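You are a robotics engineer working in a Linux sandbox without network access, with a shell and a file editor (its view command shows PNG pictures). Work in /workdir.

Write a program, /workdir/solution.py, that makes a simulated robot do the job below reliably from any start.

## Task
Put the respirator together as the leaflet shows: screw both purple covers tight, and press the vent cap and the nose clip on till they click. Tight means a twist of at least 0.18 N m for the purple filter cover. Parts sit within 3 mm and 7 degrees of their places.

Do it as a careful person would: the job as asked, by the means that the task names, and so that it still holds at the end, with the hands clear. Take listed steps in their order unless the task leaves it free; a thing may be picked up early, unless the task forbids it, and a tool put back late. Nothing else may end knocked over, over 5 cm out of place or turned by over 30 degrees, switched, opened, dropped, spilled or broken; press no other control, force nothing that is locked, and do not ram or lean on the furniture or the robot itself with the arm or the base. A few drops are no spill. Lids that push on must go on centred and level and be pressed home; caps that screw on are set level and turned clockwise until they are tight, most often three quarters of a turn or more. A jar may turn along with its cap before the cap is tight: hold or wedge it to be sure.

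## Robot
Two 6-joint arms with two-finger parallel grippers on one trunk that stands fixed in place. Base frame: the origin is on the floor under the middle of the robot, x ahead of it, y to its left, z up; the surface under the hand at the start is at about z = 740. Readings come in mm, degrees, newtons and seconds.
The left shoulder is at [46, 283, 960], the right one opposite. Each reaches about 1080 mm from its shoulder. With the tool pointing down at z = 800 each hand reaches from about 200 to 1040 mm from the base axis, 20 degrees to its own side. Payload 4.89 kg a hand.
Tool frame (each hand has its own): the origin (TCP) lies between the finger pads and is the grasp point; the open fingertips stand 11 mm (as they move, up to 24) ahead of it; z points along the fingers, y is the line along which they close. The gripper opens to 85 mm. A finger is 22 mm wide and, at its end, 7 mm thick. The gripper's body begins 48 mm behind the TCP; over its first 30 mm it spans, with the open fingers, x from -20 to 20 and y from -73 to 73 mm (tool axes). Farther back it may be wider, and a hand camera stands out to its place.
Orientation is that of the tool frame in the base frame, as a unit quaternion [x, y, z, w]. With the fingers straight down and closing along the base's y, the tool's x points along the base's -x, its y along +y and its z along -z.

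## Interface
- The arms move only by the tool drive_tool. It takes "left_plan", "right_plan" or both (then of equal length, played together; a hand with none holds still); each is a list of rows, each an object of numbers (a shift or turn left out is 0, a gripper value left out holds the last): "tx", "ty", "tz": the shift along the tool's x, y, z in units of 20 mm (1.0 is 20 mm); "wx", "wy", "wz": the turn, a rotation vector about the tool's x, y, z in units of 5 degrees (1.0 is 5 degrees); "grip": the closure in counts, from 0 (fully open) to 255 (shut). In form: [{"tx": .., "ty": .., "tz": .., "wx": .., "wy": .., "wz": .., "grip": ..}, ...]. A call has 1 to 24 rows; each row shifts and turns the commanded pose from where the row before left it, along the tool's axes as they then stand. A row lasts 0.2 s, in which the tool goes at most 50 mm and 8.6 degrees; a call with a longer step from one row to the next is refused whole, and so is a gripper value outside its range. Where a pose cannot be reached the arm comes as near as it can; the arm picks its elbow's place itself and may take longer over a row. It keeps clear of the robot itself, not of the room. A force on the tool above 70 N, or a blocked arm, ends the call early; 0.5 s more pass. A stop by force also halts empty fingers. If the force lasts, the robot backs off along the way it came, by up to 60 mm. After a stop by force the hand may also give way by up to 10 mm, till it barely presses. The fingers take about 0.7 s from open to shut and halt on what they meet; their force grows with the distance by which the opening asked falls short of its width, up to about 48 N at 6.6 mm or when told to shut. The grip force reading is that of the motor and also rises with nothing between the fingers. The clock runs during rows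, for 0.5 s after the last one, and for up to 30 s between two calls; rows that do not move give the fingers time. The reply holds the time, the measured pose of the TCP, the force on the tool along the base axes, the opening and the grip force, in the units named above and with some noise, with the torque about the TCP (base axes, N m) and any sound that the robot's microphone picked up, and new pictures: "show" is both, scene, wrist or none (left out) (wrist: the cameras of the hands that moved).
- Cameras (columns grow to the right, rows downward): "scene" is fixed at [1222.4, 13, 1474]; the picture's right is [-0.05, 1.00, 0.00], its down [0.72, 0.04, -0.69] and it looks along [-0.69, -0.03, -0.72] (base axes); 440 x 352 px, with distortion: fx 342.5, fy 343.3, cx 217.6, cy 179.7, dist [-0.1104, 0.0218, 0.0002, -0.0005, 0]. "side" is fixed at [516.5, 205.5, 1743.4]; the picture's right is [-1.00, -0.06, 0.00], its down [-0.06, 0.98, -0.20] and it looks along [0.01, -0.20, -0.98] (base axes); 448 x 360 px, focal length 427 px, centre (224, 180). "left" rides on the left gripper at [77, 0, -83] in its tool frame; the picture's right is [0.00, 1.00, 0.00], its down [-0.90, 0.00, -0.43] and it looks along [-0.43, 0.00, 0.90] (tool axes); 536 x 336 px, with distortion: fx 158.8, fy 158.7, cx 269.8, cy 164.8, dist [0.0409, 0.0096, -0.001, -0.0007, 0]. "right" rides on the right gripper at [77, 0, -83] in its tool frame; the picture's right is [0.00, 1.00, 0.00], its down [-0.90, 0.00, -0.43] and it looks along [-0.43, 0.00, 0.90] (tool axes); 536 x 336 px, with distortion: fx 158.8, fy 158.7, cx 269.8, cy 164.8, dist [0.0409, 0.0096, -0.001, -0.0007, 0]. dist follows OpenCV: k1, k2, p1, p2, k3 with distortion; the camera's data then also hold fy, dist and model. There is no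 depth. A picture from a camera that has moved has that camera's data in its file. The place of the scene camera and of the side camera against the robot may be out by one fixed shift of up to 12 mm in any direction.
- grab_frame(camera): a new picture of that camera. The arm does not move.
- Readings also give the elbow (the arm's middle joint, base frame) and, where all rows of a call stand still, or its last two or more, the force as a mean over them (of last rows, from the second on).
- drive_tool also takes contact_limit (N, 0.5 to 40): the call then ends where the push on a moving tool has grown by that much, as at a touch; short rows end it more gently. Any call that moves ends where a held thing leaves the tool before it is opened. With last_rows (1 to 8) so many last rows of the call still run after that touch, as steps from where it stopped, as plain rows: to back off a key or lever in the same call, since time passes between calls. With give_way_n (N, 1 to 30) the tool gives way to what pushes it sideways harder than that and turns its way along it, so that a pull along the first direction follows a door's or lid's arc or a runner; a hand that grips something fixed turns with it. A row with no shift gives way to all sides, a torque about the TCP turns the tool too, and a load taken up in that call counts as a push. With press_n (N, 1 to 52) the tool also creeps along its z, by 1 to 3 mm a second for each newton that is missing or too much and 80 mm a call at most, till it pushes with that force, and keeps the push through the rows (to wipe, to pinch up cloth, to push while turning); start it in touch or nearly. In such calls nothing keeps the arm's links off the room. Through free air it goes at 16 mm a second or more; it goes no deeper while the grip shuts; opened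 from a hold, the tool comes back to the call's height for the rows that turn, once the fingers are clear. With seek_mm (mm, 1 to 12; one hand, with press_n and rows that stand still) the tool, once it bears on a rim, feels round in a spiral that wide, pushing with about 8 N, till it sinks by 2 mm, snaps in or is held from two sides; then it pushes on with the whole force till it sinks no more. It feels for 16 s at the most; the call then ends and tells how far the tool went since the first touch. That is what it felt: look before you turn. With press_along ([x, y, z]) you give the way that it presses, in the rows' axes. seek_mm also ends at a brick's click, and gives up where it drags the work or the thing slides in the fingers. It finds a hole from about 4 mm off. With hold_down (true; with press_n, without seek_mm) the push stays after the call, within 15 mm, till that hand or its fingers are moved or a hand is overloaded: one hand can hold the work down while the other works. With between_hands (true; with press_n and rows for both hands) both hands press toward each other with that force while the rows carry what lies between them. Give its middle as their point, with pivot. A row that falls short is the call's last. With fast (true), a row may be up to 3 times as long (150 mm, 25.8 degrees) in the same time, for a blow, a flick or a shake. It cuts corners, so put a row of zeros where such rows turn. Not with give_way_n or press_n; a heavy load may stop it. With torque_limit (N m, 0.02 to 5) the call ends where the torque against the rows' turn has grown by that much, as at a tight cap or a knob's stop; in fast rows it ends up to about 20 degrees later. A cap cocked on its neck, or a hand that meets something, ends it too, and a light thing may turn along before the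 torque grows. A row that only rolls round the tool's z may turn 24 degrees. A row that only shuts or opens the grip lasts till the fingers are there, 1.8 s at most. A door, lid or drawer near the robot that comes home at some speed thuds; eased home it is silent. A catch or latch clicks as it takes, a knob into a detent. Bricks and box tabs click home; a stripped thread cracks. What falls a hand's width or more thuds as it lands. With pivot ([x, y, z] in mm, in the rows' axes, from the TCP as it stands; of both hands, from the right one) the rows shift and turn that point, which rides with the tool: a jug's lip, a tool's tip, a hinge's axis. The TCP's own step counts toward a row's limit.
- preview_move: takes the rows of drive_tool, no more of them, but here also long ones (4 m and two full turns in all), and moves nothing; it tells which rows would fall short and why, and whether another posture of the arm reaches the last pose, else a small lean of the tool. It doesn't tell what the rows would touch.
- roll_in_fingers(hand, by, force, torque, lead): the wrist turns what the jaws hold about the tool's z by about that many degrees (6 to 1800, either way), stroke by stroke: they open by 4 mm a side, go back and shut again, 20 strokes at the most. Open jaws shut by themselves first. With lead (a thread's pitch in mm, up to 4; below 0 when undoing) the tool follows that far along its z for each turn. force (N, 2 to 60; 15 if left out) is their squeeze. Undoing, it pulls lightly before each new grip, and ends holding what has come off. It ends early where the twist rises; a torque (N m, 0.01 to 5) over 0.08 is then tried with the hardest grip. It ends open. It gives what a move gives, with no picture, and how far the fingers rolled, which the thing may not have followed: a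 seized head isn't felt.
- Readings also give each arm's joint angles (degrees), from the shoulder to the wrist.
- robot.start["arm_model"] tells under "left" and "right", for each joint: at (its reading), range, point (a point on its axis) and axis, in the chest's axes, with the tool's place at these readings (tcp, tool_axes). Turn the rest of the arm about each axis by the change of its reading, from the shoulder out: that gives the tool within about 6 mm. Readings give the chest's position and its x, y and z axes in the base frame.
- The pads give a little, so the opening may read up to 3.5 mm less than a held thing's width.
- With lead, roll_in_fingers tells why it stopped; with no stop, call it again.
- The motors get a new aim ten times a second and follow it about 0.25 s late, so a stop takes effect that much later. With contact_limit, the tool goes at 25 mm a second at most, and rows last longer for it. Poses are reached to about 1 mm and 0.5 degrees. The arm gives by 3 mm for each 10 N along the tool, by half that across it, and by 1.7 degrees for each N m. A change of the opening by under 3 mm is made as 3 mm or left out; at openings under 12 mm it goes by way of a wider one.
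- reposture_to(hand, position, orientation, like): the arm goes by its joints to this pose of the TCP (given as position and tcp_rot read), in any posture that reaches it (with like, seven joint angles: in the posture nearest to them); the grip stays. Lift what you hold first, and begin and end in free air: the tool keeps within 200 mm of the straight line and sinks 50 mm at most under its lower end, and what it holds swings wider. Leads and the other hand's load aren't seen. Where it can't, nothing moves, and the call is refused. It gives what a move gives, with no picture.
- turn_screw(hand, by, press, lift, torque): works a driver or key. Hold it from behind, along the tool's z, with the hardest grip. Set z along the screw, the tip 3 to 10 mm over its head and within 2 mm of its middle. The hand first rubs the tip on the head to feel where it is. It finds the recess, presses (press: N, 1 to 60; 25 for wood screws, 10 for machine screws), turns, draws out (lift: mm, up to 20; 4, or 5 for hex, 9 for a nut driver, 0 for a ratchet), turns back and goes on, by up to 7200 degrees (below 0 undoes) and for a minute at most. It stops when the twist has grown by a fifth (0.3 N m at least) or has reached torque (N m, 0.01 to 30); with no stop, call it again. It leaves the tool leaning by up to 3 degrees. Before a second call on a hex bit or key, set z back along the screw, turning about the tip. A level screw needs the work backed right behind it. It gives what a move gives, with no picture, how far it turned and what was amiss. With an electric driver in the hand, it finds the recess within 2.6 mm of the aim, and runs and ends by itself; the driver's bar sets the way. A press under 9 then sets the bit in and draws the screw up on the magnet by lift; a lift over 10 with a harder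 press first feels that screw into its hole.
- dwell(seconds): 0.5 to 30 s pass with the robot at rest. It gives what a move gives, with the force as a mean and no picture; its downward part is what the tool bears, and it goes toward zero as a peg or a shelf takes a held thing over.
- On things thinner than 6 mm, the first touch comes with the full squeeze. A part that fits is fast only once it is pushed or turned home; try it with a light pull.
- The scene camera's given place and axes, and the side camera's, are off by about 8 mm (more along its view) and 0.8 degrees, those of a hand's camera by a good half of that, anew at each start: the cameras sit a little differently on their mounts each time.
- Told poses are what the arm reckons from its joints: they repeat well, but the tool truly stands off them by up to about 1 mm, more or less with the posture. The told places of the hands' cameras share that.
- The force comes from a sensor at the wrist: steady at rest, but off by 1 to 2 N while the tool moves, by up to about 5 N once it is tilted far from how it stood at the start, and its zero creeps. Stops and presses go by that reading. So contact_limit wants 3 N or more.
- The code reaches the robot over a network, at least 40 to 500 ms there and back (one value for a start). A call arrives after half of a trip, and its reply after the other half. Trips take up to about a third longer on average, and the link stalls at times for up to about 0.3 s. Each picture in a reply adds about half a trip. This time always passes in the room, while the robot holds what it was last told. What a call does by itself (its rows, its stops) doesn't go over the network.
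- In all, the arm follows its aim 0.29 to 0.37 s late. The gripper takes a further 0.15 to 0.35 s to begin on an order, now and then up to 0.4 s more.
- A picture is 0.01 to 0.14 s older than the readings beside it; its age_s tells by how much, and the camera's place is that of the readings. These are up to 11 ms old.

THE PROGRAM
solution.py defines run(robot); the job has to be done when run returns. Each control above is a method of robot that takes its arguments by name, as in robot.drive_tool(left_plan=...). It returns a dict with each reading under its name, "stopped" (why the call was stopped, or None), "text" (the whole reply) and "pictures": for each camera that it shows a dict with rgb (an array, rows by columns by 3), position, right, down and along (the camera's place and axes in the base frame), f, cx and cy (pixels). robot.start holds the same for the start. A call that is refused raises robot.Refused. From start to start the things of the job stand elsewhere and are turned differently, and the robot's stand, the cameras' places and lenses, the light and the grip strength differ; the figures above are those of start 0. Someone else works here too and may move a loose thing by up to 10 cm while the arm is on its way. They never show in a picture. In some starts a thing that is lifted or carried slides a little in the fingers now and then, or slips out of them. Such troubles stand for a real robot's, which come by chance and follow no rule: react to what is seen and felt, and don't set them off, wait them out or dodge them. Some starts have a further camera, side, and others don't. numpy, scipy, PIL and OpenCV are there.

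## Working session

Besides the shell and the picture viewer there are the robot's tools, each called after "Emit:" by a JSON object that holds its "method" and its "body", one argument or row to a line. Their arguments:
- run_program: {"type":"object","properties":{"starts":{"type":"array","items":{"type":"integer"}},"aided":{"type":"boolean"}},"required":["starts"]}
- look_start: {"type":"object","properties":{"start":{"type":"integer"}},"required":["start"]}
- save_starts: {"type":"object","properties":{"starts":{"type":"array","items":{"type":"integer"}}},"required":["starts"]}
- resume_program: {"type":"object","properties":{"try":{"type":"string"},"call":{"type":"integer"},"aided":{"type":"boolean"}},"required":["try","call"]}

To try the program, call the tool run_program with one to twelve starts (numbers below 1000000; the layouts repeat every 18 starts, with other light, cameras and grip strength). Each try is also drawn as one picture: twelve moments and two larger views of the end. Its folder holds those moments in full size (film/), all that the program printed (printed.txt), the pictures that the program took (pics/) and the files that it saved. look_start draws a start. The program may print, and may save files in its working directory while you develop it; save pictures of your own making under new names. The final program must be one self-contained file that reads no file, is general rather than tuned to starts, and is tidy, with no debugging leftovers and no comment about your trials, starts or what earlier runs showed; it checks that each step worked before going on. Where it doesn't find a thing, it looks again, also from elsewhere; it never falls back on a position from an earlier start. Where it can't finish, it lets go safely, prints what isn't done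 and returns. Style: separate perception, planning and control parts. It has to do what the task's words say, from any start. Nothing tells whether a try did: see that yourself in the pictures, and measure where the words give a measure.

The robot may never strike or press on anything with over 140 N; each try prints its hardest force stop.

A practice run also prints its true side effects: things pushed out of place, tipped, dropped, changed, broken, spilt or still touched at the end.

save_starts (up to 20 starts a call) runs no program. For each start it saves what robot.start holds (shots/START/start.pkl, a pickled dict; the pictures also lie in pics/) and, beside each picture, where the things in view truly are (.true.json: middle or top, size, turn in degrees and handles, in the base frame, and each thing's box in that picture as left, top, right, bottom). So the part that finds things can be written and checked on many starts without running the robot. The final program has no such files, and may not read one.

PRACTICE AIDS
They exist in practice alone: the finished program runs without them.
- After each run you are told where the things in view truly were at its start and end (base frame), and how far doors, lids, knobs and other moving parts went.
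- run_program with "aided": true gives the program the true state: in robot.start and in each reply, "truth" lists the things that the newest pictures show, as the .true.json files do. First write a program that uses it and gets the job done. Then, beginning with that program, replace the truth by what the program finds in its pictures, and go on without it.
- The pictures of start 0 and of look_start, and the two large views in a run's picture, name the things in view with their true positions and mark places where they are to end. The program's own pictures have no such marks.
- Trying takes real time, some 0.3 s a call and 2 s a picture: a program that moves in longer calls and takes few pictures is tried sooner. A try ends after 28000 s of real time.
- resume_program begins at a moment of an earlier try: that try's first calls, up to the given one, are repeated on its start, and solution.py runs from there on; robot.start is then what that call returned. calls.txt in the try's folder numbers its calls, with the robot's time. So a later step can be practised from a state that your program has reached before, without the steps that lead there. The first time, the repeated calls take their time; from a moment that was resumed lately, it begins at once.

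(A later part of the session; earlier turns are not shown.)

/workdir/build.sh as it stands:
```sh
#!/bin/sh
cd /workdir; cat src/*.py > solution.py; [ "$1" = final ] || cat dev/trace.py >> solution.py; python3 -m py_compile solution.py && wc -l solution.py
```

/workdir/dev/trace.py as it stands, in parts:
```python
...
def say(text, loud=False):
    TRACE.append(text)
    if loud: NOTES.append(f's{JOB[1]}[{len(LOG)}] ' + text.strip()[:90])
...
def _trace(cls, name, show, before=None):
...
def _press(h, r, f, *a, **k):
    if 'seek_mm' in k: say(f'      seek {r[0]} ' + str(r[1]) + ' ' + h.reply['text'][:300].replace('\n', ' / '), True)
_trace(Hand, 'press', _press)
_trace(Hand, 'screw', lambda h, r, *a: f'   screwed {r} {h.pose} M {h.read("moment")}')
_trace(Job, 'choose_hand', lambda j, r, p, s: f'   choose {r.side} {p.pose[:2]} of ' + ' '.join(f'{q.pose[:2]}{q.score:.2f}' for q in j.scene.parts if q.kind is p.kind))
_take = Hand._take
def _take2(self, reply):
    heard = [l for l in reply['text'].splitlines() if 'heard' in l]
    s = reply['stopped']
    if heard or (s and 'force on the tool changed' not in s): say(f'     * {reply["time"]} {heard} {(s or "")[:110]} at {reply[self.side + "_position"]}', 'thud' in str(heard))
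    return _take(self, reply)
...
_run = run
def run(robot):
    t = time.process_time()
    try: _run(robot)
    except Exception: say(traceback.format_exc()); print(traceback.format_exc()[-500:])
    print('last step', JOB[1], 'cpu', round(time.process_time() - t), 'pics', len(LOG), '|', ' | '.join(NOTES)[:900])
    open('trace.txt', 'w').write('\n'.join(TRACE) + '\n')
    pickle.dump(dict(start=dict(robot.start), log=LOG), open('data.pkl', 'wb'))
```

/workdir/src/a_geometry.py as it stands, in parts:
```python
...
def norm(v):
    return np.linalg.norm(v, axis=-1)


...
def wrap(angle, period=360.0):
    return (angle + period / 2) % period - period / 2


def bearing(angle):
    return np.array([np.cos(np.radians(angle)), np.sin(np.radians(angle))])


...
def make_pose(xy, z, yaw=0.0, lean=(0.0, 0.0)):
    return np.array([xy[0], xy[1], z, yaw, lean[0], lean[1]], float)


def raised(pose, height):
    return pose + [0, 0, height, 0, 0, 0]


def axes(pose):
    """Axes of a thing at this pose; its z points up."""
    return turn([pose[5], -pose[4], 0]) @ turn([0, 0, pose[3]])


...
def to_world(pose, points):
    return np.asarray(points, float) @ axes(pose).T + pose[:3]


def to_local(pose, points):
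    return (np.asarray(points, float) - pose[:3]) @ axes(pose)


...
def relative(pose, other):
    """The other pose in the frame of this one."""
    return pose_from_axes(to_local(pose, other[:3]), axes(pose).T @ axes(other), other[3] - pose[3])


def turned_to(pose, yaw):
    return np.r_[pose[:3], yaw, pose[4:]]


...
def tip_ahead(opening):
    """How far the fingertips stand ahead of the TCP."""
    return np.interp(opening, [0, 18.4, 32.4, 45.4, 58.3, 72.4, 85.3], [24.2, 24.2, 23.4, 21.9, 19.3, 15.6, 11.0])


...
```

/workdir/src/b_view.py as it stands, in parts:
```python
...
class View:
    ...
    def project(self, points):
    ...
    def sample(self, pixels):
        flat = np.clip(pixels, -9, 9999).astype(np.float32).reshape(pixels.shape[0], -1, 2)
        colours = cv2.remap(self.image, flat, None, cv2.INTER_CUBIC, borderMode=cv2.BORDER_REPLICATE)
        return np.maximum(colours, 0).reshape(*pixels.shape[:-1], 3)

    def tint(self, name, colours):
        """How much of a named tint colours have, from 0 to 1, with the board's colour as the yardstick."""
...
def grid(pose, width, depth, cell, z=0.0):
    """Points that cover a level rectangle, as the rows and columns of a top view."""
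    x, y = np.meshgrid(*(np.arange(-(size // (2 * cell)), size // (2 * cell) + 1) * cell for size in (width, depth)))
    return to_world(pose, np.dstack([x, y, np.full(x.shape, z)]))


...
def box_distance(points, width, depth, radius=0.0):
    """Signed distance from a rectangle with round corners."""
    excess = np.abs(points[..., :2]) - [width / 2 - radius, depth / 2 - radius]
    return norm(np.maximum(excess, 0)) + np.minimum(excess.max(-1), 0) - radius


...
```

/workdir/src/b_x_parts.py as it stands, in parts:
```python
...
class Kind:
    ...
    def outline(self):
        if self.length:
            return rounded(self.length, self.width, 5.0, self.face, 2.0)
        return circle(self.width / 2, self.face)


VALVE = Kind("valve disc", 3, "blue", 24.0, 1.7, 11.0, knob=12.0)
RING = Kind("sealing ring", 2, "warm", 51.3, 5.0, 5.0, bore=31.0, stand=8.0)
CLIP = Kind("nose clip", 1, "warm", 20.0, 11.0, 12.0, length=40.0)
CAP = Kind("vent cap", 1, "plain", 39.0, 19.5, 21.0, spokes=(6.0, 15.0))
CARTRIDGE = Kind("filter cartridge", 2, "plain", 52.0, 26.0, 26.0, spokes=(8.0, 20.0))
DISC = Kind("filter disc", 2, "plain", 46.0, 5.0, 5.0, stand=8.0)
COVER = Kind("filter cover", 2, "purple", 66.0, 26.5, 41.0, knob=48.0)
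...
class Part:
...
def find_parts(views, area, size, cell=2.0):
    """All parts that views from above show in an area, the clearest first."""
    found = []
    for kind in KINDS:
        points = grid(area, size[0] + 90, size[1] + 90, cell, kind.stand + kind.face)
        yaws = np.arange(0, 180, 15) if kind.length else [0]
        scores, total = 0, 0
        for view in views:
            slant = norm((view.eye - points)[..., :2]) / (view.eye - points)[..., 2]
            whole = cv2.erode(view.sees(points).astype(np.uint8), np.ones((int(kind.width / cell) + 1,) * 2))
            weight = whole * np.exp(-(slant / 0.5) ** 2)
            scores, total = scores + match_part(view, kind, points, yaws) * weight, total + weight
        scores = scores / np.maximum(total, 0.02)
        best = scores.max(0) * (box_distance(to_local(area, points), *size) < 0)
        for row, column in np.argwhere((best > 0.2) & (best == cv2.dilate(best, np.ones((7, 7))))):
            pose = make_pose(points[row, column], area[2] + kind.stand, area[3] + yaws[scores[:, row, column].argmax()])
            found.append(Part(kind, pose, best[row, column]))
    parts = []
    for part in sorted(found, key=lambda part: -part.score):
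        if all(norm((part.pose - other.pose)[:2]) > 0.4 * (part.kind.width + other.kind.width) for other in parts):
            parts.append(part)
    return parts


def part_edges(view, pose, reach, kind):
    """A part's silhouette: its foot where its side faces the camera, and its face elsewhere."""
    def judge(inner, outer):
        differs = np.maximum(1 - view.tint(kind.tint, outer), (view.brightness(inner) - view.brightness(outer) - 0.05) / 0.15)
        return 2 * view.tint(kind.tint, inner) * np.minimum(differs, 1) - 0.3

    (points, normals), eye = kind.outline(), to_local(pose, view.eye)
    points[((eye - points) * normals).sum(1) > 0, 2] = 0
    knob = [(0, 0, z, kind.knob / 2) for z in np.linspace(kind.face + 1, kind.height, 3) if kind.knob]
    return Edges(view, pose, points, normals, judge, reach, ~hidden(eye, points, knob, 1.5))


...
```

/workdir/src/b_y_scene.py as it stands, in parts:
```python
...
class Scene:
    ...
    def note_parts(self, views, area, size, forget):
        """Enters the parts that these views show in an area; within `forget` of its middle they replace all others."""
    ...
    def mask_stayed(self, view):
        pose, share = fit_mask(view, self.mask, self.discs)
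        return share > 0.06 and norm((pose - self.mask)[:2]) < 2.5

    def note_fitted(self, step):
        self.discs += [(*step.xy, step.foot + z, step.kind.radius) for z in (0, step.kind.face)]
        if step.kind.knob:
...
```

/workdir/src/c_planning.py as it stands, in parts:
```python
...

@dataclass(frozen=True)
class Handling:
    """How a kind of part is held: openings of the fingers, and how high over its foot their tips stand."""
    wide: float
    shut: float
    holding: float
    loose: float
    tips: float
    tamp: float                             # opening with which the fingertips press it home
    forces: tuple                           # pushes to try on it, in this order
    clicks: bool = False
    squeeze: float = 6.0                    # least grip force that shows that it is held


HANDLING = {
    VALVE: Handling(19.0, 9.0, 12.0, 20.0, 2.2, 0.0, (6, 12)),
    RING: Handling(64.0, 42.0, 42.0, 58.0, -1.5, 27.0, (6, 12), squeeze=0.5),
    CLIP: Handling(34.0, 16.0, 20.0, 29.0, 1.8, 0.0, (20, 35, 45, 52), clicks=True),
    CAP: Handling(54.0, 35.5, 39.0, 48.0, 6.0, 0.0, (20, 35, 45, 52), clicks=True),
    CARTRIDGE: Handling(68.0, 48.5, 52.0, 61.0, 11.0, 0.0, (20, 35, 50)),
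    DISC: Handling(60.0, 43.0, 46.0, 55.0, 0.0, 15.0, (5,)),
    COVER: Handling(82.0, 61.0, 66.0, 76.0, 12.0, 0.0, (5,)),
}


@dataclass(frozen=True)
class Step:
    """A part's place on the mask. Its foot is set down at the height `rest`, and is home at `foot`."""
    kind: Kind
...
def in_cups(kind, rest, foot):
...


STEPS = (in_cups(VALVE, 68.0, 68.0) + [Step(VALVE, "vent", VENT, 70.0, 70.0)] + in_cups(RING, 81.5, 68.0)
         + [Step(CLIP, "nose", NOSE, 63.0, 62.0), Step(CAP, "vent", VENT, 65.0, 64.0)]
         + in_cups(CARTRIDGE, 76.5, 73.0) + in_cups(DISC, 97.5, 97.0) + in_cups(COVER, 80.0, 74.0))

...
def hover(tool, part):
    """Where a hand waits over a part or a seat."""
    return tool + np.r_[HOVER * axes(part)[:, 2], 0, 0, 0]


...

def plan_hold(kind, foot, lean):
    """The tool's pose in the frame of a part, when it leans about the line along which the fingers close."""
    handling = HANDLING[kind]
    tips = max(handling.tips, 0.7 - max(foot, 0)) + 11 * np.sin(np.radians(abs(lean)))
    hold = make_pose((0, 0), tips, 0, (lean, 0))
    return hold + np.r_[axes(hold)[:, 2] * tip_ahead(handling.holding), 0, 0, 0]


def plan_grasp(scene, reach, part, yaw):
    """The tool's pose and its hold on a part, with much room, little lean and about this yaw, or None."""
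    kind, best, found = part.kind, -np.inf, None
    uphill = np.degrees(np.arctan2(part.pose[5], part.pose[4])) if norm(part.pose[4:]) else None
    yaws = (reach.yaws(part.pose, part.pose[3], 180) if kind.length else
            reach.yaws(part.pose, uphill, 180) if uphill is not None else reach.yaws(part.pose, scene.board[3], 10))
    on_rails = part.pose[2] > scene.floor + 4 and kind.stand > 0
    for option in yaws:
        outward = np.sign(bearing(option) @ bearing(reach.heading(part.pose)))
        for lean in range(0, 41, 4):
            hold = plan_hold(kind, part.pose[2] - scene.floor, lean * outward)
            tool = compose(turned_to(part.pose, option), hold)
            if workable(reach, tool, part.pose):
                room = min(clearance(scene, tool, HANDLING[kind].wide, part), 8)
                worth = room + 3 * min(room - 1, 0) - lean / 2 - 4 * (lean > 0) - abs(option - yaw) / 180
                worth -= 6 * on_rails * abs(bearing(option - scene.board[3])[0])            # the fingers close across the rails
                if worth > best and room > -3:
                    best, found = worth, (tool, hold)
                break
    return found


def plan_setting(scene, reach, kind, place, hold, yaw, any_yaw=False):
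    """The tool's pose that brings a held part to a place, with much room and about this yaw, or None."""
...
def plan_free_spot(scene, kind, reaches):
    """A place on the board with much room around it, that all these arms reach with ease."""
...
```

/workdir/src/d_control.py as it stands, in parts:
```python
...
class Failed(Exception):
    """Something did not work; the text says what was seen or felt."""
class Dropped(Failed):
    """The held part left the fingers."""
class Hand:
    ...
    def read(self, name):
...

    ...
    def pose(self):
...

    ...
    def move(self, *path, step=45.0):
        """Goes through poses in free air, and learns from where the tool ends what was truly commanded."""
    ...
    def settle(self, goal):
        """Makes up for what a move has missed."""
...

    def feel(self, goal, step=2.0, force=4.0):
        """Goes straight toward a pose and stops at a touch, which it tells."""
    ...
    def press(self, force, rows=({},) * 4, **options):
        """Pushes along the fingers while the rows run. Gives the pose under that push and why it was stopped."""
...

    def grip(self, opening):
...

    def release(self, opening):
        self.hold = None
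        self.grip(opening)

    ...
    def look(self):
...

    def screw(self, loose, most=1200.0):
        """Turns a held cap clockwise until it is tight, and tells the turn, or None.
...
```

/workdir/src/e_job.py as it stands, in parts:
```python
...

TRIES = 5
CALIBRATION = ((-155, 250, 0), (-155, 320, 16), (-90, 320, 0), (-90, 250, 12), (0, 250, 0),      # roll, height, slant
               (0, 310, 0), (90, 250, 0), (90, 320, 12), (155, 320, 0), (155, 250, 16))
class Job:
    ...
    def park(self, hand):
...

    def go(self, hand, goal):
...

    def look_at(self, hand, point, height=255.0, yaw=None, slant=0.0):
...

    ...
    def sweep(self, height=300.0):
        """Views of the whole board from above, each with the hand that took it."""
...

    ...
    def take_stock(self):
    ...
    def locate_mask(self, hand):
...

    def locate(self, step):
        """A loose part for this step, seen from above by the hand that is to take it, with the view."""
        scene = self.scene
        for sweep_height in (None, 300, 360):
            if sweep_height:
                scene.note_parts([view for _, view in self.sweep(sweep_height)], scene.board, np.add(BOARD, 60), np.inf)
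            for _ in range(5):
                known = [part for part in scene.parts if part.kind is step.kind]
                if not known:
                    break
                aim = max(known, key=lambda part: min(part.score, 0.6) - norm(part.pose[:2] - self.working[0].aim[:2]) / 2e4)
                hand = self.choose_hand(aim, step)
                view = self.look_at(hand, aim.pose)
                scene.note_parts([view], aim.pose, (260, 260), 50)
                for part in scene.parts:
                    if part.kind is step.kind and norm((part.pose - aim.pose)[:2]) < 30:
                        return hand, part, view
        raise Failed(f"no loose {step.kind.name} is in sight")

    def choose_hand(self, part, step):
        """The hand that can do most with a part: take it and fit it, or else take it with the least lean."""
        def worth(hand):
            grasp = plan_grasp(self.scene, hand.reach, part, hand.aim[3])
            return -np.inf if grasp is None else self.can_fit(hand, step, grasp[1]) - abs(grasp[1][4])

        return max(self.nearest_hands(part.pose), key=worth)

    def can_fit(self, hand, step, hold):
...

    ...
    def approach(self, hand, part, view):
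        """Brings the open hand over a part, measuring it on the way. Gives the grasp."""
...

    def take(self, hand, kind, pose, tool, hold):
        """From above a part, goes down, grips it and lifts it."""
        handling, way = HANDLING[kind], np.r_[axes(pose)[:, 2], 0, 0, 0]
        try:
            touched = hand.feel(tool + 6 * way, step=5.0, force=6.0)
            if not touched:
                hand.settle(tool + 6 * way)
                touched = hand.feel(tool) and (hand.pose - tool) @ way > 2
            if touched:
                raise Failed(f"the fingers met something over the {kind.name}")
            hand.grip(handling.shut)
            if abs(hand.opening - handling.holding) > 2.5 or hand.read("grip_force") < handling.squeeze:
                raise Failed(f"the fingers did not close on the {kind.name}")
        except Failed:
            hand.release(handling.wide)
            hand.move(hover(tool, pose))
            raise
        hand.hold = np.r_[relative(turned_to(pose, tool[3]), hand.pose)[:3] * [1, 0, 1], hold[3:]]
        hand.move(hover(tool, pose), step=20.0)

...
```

```bash
cd /workdir && python3 - <<'E'
p='src/b_x_parts.py'; s=open(p).read()
s=s.replace("points = grid(area, size[0] + 90, size[1] + 90, cell,","points = grid(area, size[0] + 130, size[1] + 130, cell,")
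s=s.replace('''        best = scores.max(0) * (box_distance(to_local(area, points), *size) < 0)
''','''        best = scores.max(0)
''')
s=s.replace('''            parts.append(part)
    return parts
''','''            parts.append(part)
    return [part for part in parts if box_distance(to_local(area, part.pose[:3]), *size) < 0]
''')
s=s.replace('''def part_edges(''','''def shows_part(view, kind, pose):
    """Whether a view shows a part's tint just inside its outline."""
    points = to_world(pose, kind.outline()[0] * [0.8, 0.8, 1])
    return view.tint(kind.tint, view.sample(view.project(points[None]))).mean() > 0.35


def part_edges(''')
open(p,'w').write(s)

p='src/c_planning.py'; s=open(p).read()
a=s.index('@dataclass(frozen=True)\nclass Handling'); b=s.index('@dataclass(frozen=True)\nclass Step')
s=s[:a]+'''@dataclass(frozen=True)
class Handling:
    """How a kind of part is handled. Heights count from its foot."""
    wide: float                             # openings of the fingers: on the way down to the part,
    shut: float                             # as asked for to grip it,
    holding: float                          # as read while it is held,
    loose: float                            # to let go of it on the mask,
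    tamp: float                             # and to press it home with the fingertips
    tips: float                             # height of the fingertips while it is held
    top: float                              # and while it is pressed home
    forces: tuple                           # pushes to try on it, in this order
    squeeze: float = 6.0                    # least grip force that shows that it is held
    guided: bool = True                     # its seat has a post or a rim to feel for
    clicks: bool = False


HANDLING = {
    VALVE: Handling(19.0, 9.0, 12.0, 20.0, 0.0, 2.2, 10.0, (0, 6, 12)),
    RING: Handling(64.0, 42.0, 41.5, 58.0, 27.0, -1.5, 4.3, (6, 12), squeeze=0.5, guided=False),
    CLIP: Handling(34.0, 16.0, 20.0, 29.0, 0.0, 1.8, 11.3, (20, 35, 45, 52, 52), clicks=True),
    CAP: Handling(54.0, 35.5, 38.6, 48.0, 0.0, 6.0, 20.3, (20, 35, 45, 52, 52), clicks=True),
    CARTRIDGE: Handling(68.0, 48.5, 51.7, 61.0, 0.0, 11.0, 22.5, (20, 35, 50)),
    DISC: Handling(60.0, 43.0, 45.8, 55.0, 15.0, 0.5, 5.0, (0, 5), guided=False),
    COVER: Handling(82.0, 61.0, 65.6, 76.0, 0.0, 12.0, 40.2, (5,), guided=False),
}


'''+s[b:]
s=s.replace("in_cups(DISC, 97.5, 97.0)","in_cups(DISC, 98.0, 97.0)")
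s=s.replace('''def plan_hold(kind, foot, lean):
    """The tool's pose in the frame of a part, when it leans about the line along which the fingers close."""
    handling = HANDLING[kind]
    tips = max(handling.tips, 0.7 - max(foot, 0)) + 11 * np.sin(np.radians(abs(lean)))
''','''def plan_hold(kind, lean=0.0, sunk=False):
    """The tool's pose in the frame of a part, when it leans about the line along which the fingers close.

    The fingertips go below the part's foot only where there is room for them to be `sunk`.
    """
    handling = HANDLING[kind]
    tips = max(handling.tips, -np.inf if sunk else 1.0) + 11 * np.sin(np.radians(abs(lean)))
''')
s=s.replace('''        for lean in range(0, 41, 4):
            hold = plan_hold(kind, part.pose[2] - scene.floor, lean * outward)
''','''        sunk = on_rails and abs(wrap(option - scene.board[3] - 90, 180)) < 12               # the fingers close across the rails
        for lean in range(0, 41, 4):
            hold = plan_hold(kind, lean * outward, sunk)
''')
s=s.replace('''                worth = room + 3 * min(room - 1, 0) - lean / 2 - 4 * (lean > 0) - abs(option - yaw) / 180
                worth -= 6 * on_rails * abs(bearing(option - scene.board[3])[0])            # the fingers close across the rails
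''','''                worth = room + 3 * min(room - 1, 0) + 3 * sunk - lean / 2 - 4 * (lean > 0) - abs(option - yaw) / 180
''')
open(p,'w').write(s)

p='src/e_job.py'; s=open(p).read()
a=s.index("    def locate(self, step):"); b=s.index("    def choose_hand")
s=s[:a]+'''    def locate(self, step):
        """A loose part for this step, seen from above by the hand that is to take it, with the view."""
        scene = self.scene
        for sweep_height, least in ((None, 0.4), (300, 0.3), (360, 0.2)):
            if sweep_height:
                scene.note_parts([view for _, view in self.sweep(sweep_height)], scene.board, np.add(BOARD, 160), np.inf)
            for _ in range(6):
                known = [part for part in scene.parts if part.kind is step.kind]
                if not known:
                    break
                aim = max(known, key=lambda part: min(part.score, 0.8) - norm(part.pose[:2] - self.working[0].aim[:2]) / 2e4)
                hand = self.choose_hand(aim, step)
                for height, spin in ((255, 0), (300, 100)):
                    view = self.look_at(hand, aim.pose, height, hand.aim[3] + spin)
                    scene.note_parts([view], aim.pose, (280, 280), 50)
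                    for part in scene.parts:
                        if part.kind is step.kind and part.score > least and norm((part.pose - aim.pose)[:2]) < 30:
                            return hand, part, view
                scene.parts = [part for part in scene.parts if part.kind is not step.kind or norm((part.pose - aim.pose)[:2]) > 30]
        raise Failed(f"no loose {step.kind.name} is in sight")

'''+s[b:]
a=s.index("    def take(self, hand"); b=s.index("def run(robot)")
s=s[:a]+'''    def close_on(self, hand, kind, pose, tool, hold):
        """From above a part, goes down and grips it."""
        way = np.r_[axes(pose)[:, 2], 0, 0, 0]
        opening = hand.opening
        try:
            touched = hand.feel(tool + 6 * way, step=5.0, force=6.0)
            if not touched:
                hand.settle(tool + 6 * way)
                touched = hand.feel(tool) and (hand.pose - tool) @ way > 2
            if touched:
                raise Failed(f"the fingers met something over the {kind.name}")
            hand.grip(HANDLING[kind].shut)
            if not hand.grips(HANDLING[kind]):
                raise Failed(f"the fingers did not close on the {kind.name}")
        except Failed:
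            hand.release(opening)
            hand.move(hover(tool, pose))
            raise
        hand.hold = np.r_[relative(turned_to(pose, tool[3]), hand.pose)[:3] * [1, 0, 1], hold[3:]]

    def check_hold(self, hand, kind):
        if not hand.grips(HANDLING[kind]):
            hand.hold = None
            raise Dropped(f"the {kind.name} is no longer in the fingers")

    def pick(self, step):
        """Takes a loose part for this step. Gives the hand."""
        hand, part, view = self.locate(step)
        part.score /= 2
        tool, hold = self.approach(hand, part, view)
        self.close_on(hand, part.kind, part.pose, tool, hold)
        self.scene.parts.remove(part)
        hand.move(hover(tool, part.pose), step=20.0)
        self.check_hold(hand, part.kind)
        return hand

    def lay_down(self, hand, kind):
        """Sets the held part on the board where either hand reaches it well."""
        scene = self.scene
        spot = plan_free_spot(scene, kind, [each.reach for each in self.hands])
        tool = plan_setting(scene, hand.reach, kind, spot, hand.hold, hand.aim[3], any_yaw=True)
        self.go(hand, hover(tool, spot))
        if not hand.feel(raised(tool, 10), step=5.0, force=6.0):
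            hand.feel(raised(tool, -4))
        hand.release(HANDLING[kind].wide)
        hand.move(hover(tool, spot), step=20.0)
        scene.parts.append(Part(kind, turned_to(spot, tool[3])))

    def fetch(self, step):
        """Gets a part into a hand that can fit it, by way of the board if need be. Gives that hand."""
        hand = self.pick(step)
        if not self.can_fit(hand, step, hand.hold):
            self.lay_down(hand, step.kind)
            hand = self.pick(step)
        return hand

    # ---- Fitting parts. ----

    def aim_at_seat(self, hand, step, hold, height):
        """Brings the hand over a seat. Gives the tool's pose that puts a part with this hold at this height."""
        for _ in range(3):
            self.locate_mask(hand)
            seat = step.seat(self.scene.mask, height)
            tool = plan_setting(self.scene, hand.reach, step.kind, seat, hold, hand.aim[3])
            if tool is None:
                raise Failed(f"the {step.where} is out of reach")
            self.go(hand, hover(tool, seat))
            if self.scene.mask_stayed(hand.look()):
                return tool
        raise Failed("the mask does not stay where it was seen")

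    def set_on(self, hand, step):
        """Lowers the held part onto its seat."""
        handling = HANDLING[step.kind]
        tool = self.aim_at_seat(hand, step, hand.hold, step.rest)
        self.check_hold(hand, step.kind)
        hand.clicked = False
        hand.settle(raised(tool, 28 if step.kind is COVER else 16))
        for _ in range(3):
            if not hand.feel(raised(tool, -4 * (step.kind is not RING))) or hand.pose[2] - tool[2] < 2.5:
                return
        if hand.pose[2] - tool[2] > 12:
            raise Failed(f"the {step.kind.name} met something over the {step.where}")
        if handling.guided:
            hand.press(10, seek_mm=4)

    def press_home(self, hand, step):
        """Pushes a part home with the fingertips, and tells how far it then stands proud."""
        handling = HANDLING[step.kind]
        over = turned_to(step.seat(self.scene.mask, step.foot + handling.top + tip_ahead(handling.tamp)), hand.aim[3])
        hand.move(raised(over, 20), step=10.0)
        hand.grip(handling.tamp)
        touched = hand.feel(raised(over, -6))
        proud = hand.pose[2] - over[2]
        for force in handling.forces if touched else ():
            proud = hand.press(force)[0][2] - over[2] if force else proud
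            if hand.clicked if handling.clicks else proud < PROUD:
                break
        hand.move(raised(over, 30), step=10.0)
        return proud

    def attempt(self, step):
        hand = self.fetch(step)
        self.set_on(hand, step)
        if step.kind is COVER:
            hand.screw(HANDLING[COVER].loose)
            hand.move(hand.pose)
        hand.release(HANDLING[step.kind].loose)
        proud = self.press_home(hand, step)
        view = self.locate_mask(hand)
        seen = shows_part(view, step.kind, step.seat(self.scene.mask, step.foot))
        if not seen or abs(proud) > PROUD:
            say(f"NOT HOME {seen} {proud}", True)
        self.scene.note_fitted(step)

    def recover(self, step, trouble):
        for hand in self.working:
            if isinstance(trouble, Dropped):
                self.scene.parts.append(Part(step.kind, make_pose(hand.aim, self.scene.floor)))
            if hand.hold is not None:
                self.lay_down(hand, step.kind)

    def run(self):
        self.take_stock()
        for step in STEPS:
            for _ in range(TRIES):
                try:
                    self.attempt(step)
                    break
                except Failed as trouble:
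                    self.recover(step, trouble)
            else:
                return
        for hand in self.hands:
            self.park(hand)


'''+s[b:]
s=s.replace("TRIES = 5\n","TRIES = 6\nPROUD = 2.3                                 # how far off its height a part may be felt and still be home\n")
open(p,'w').write(s)
p='src/d_control.py'; s=open(p).read()
s=s.replace('''    def release(self, opening):''','''    def grips(self, handling):
        """Whether opening and grip force are those of a held part."""
        return abs(self.opening - handling.holding) < 2.5 and self.read("grip_force") > handling.squeeze

    def release(self, opening):''')
open(p,'w').write(s)
s=open('dev/trace.py').read()
s=s.replace("_trace(Job, 'choose_hand'","#_trace(Job, 'choose_hand'")
s=s.replace("""say(f'      seek {r[0]} ' + str(r[1]) + ' ' + h.reply['text'][:300].replace('\\n', ' / '), True)""","""say(f'      seek {r[0]} ' + str(r[1])[25:70], 'sank' not in str(r[1]))""")
s=s.replace("'thud' in str(heard))","'thud' in str(heard) or '70 N' in str(s) or 'left the' in str(s))")
s=s.replace("""say(f'     * {reply["time"]} {heard} {(s or "")[:110]} at""","""say(f'     * {reply["time"]} {heard} {(s or "")[:90].split("): ")[-1]} at""")
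open('dev/trace.py','w').write(s)
E
./build.sh
```

```text
1300 solution.py
```

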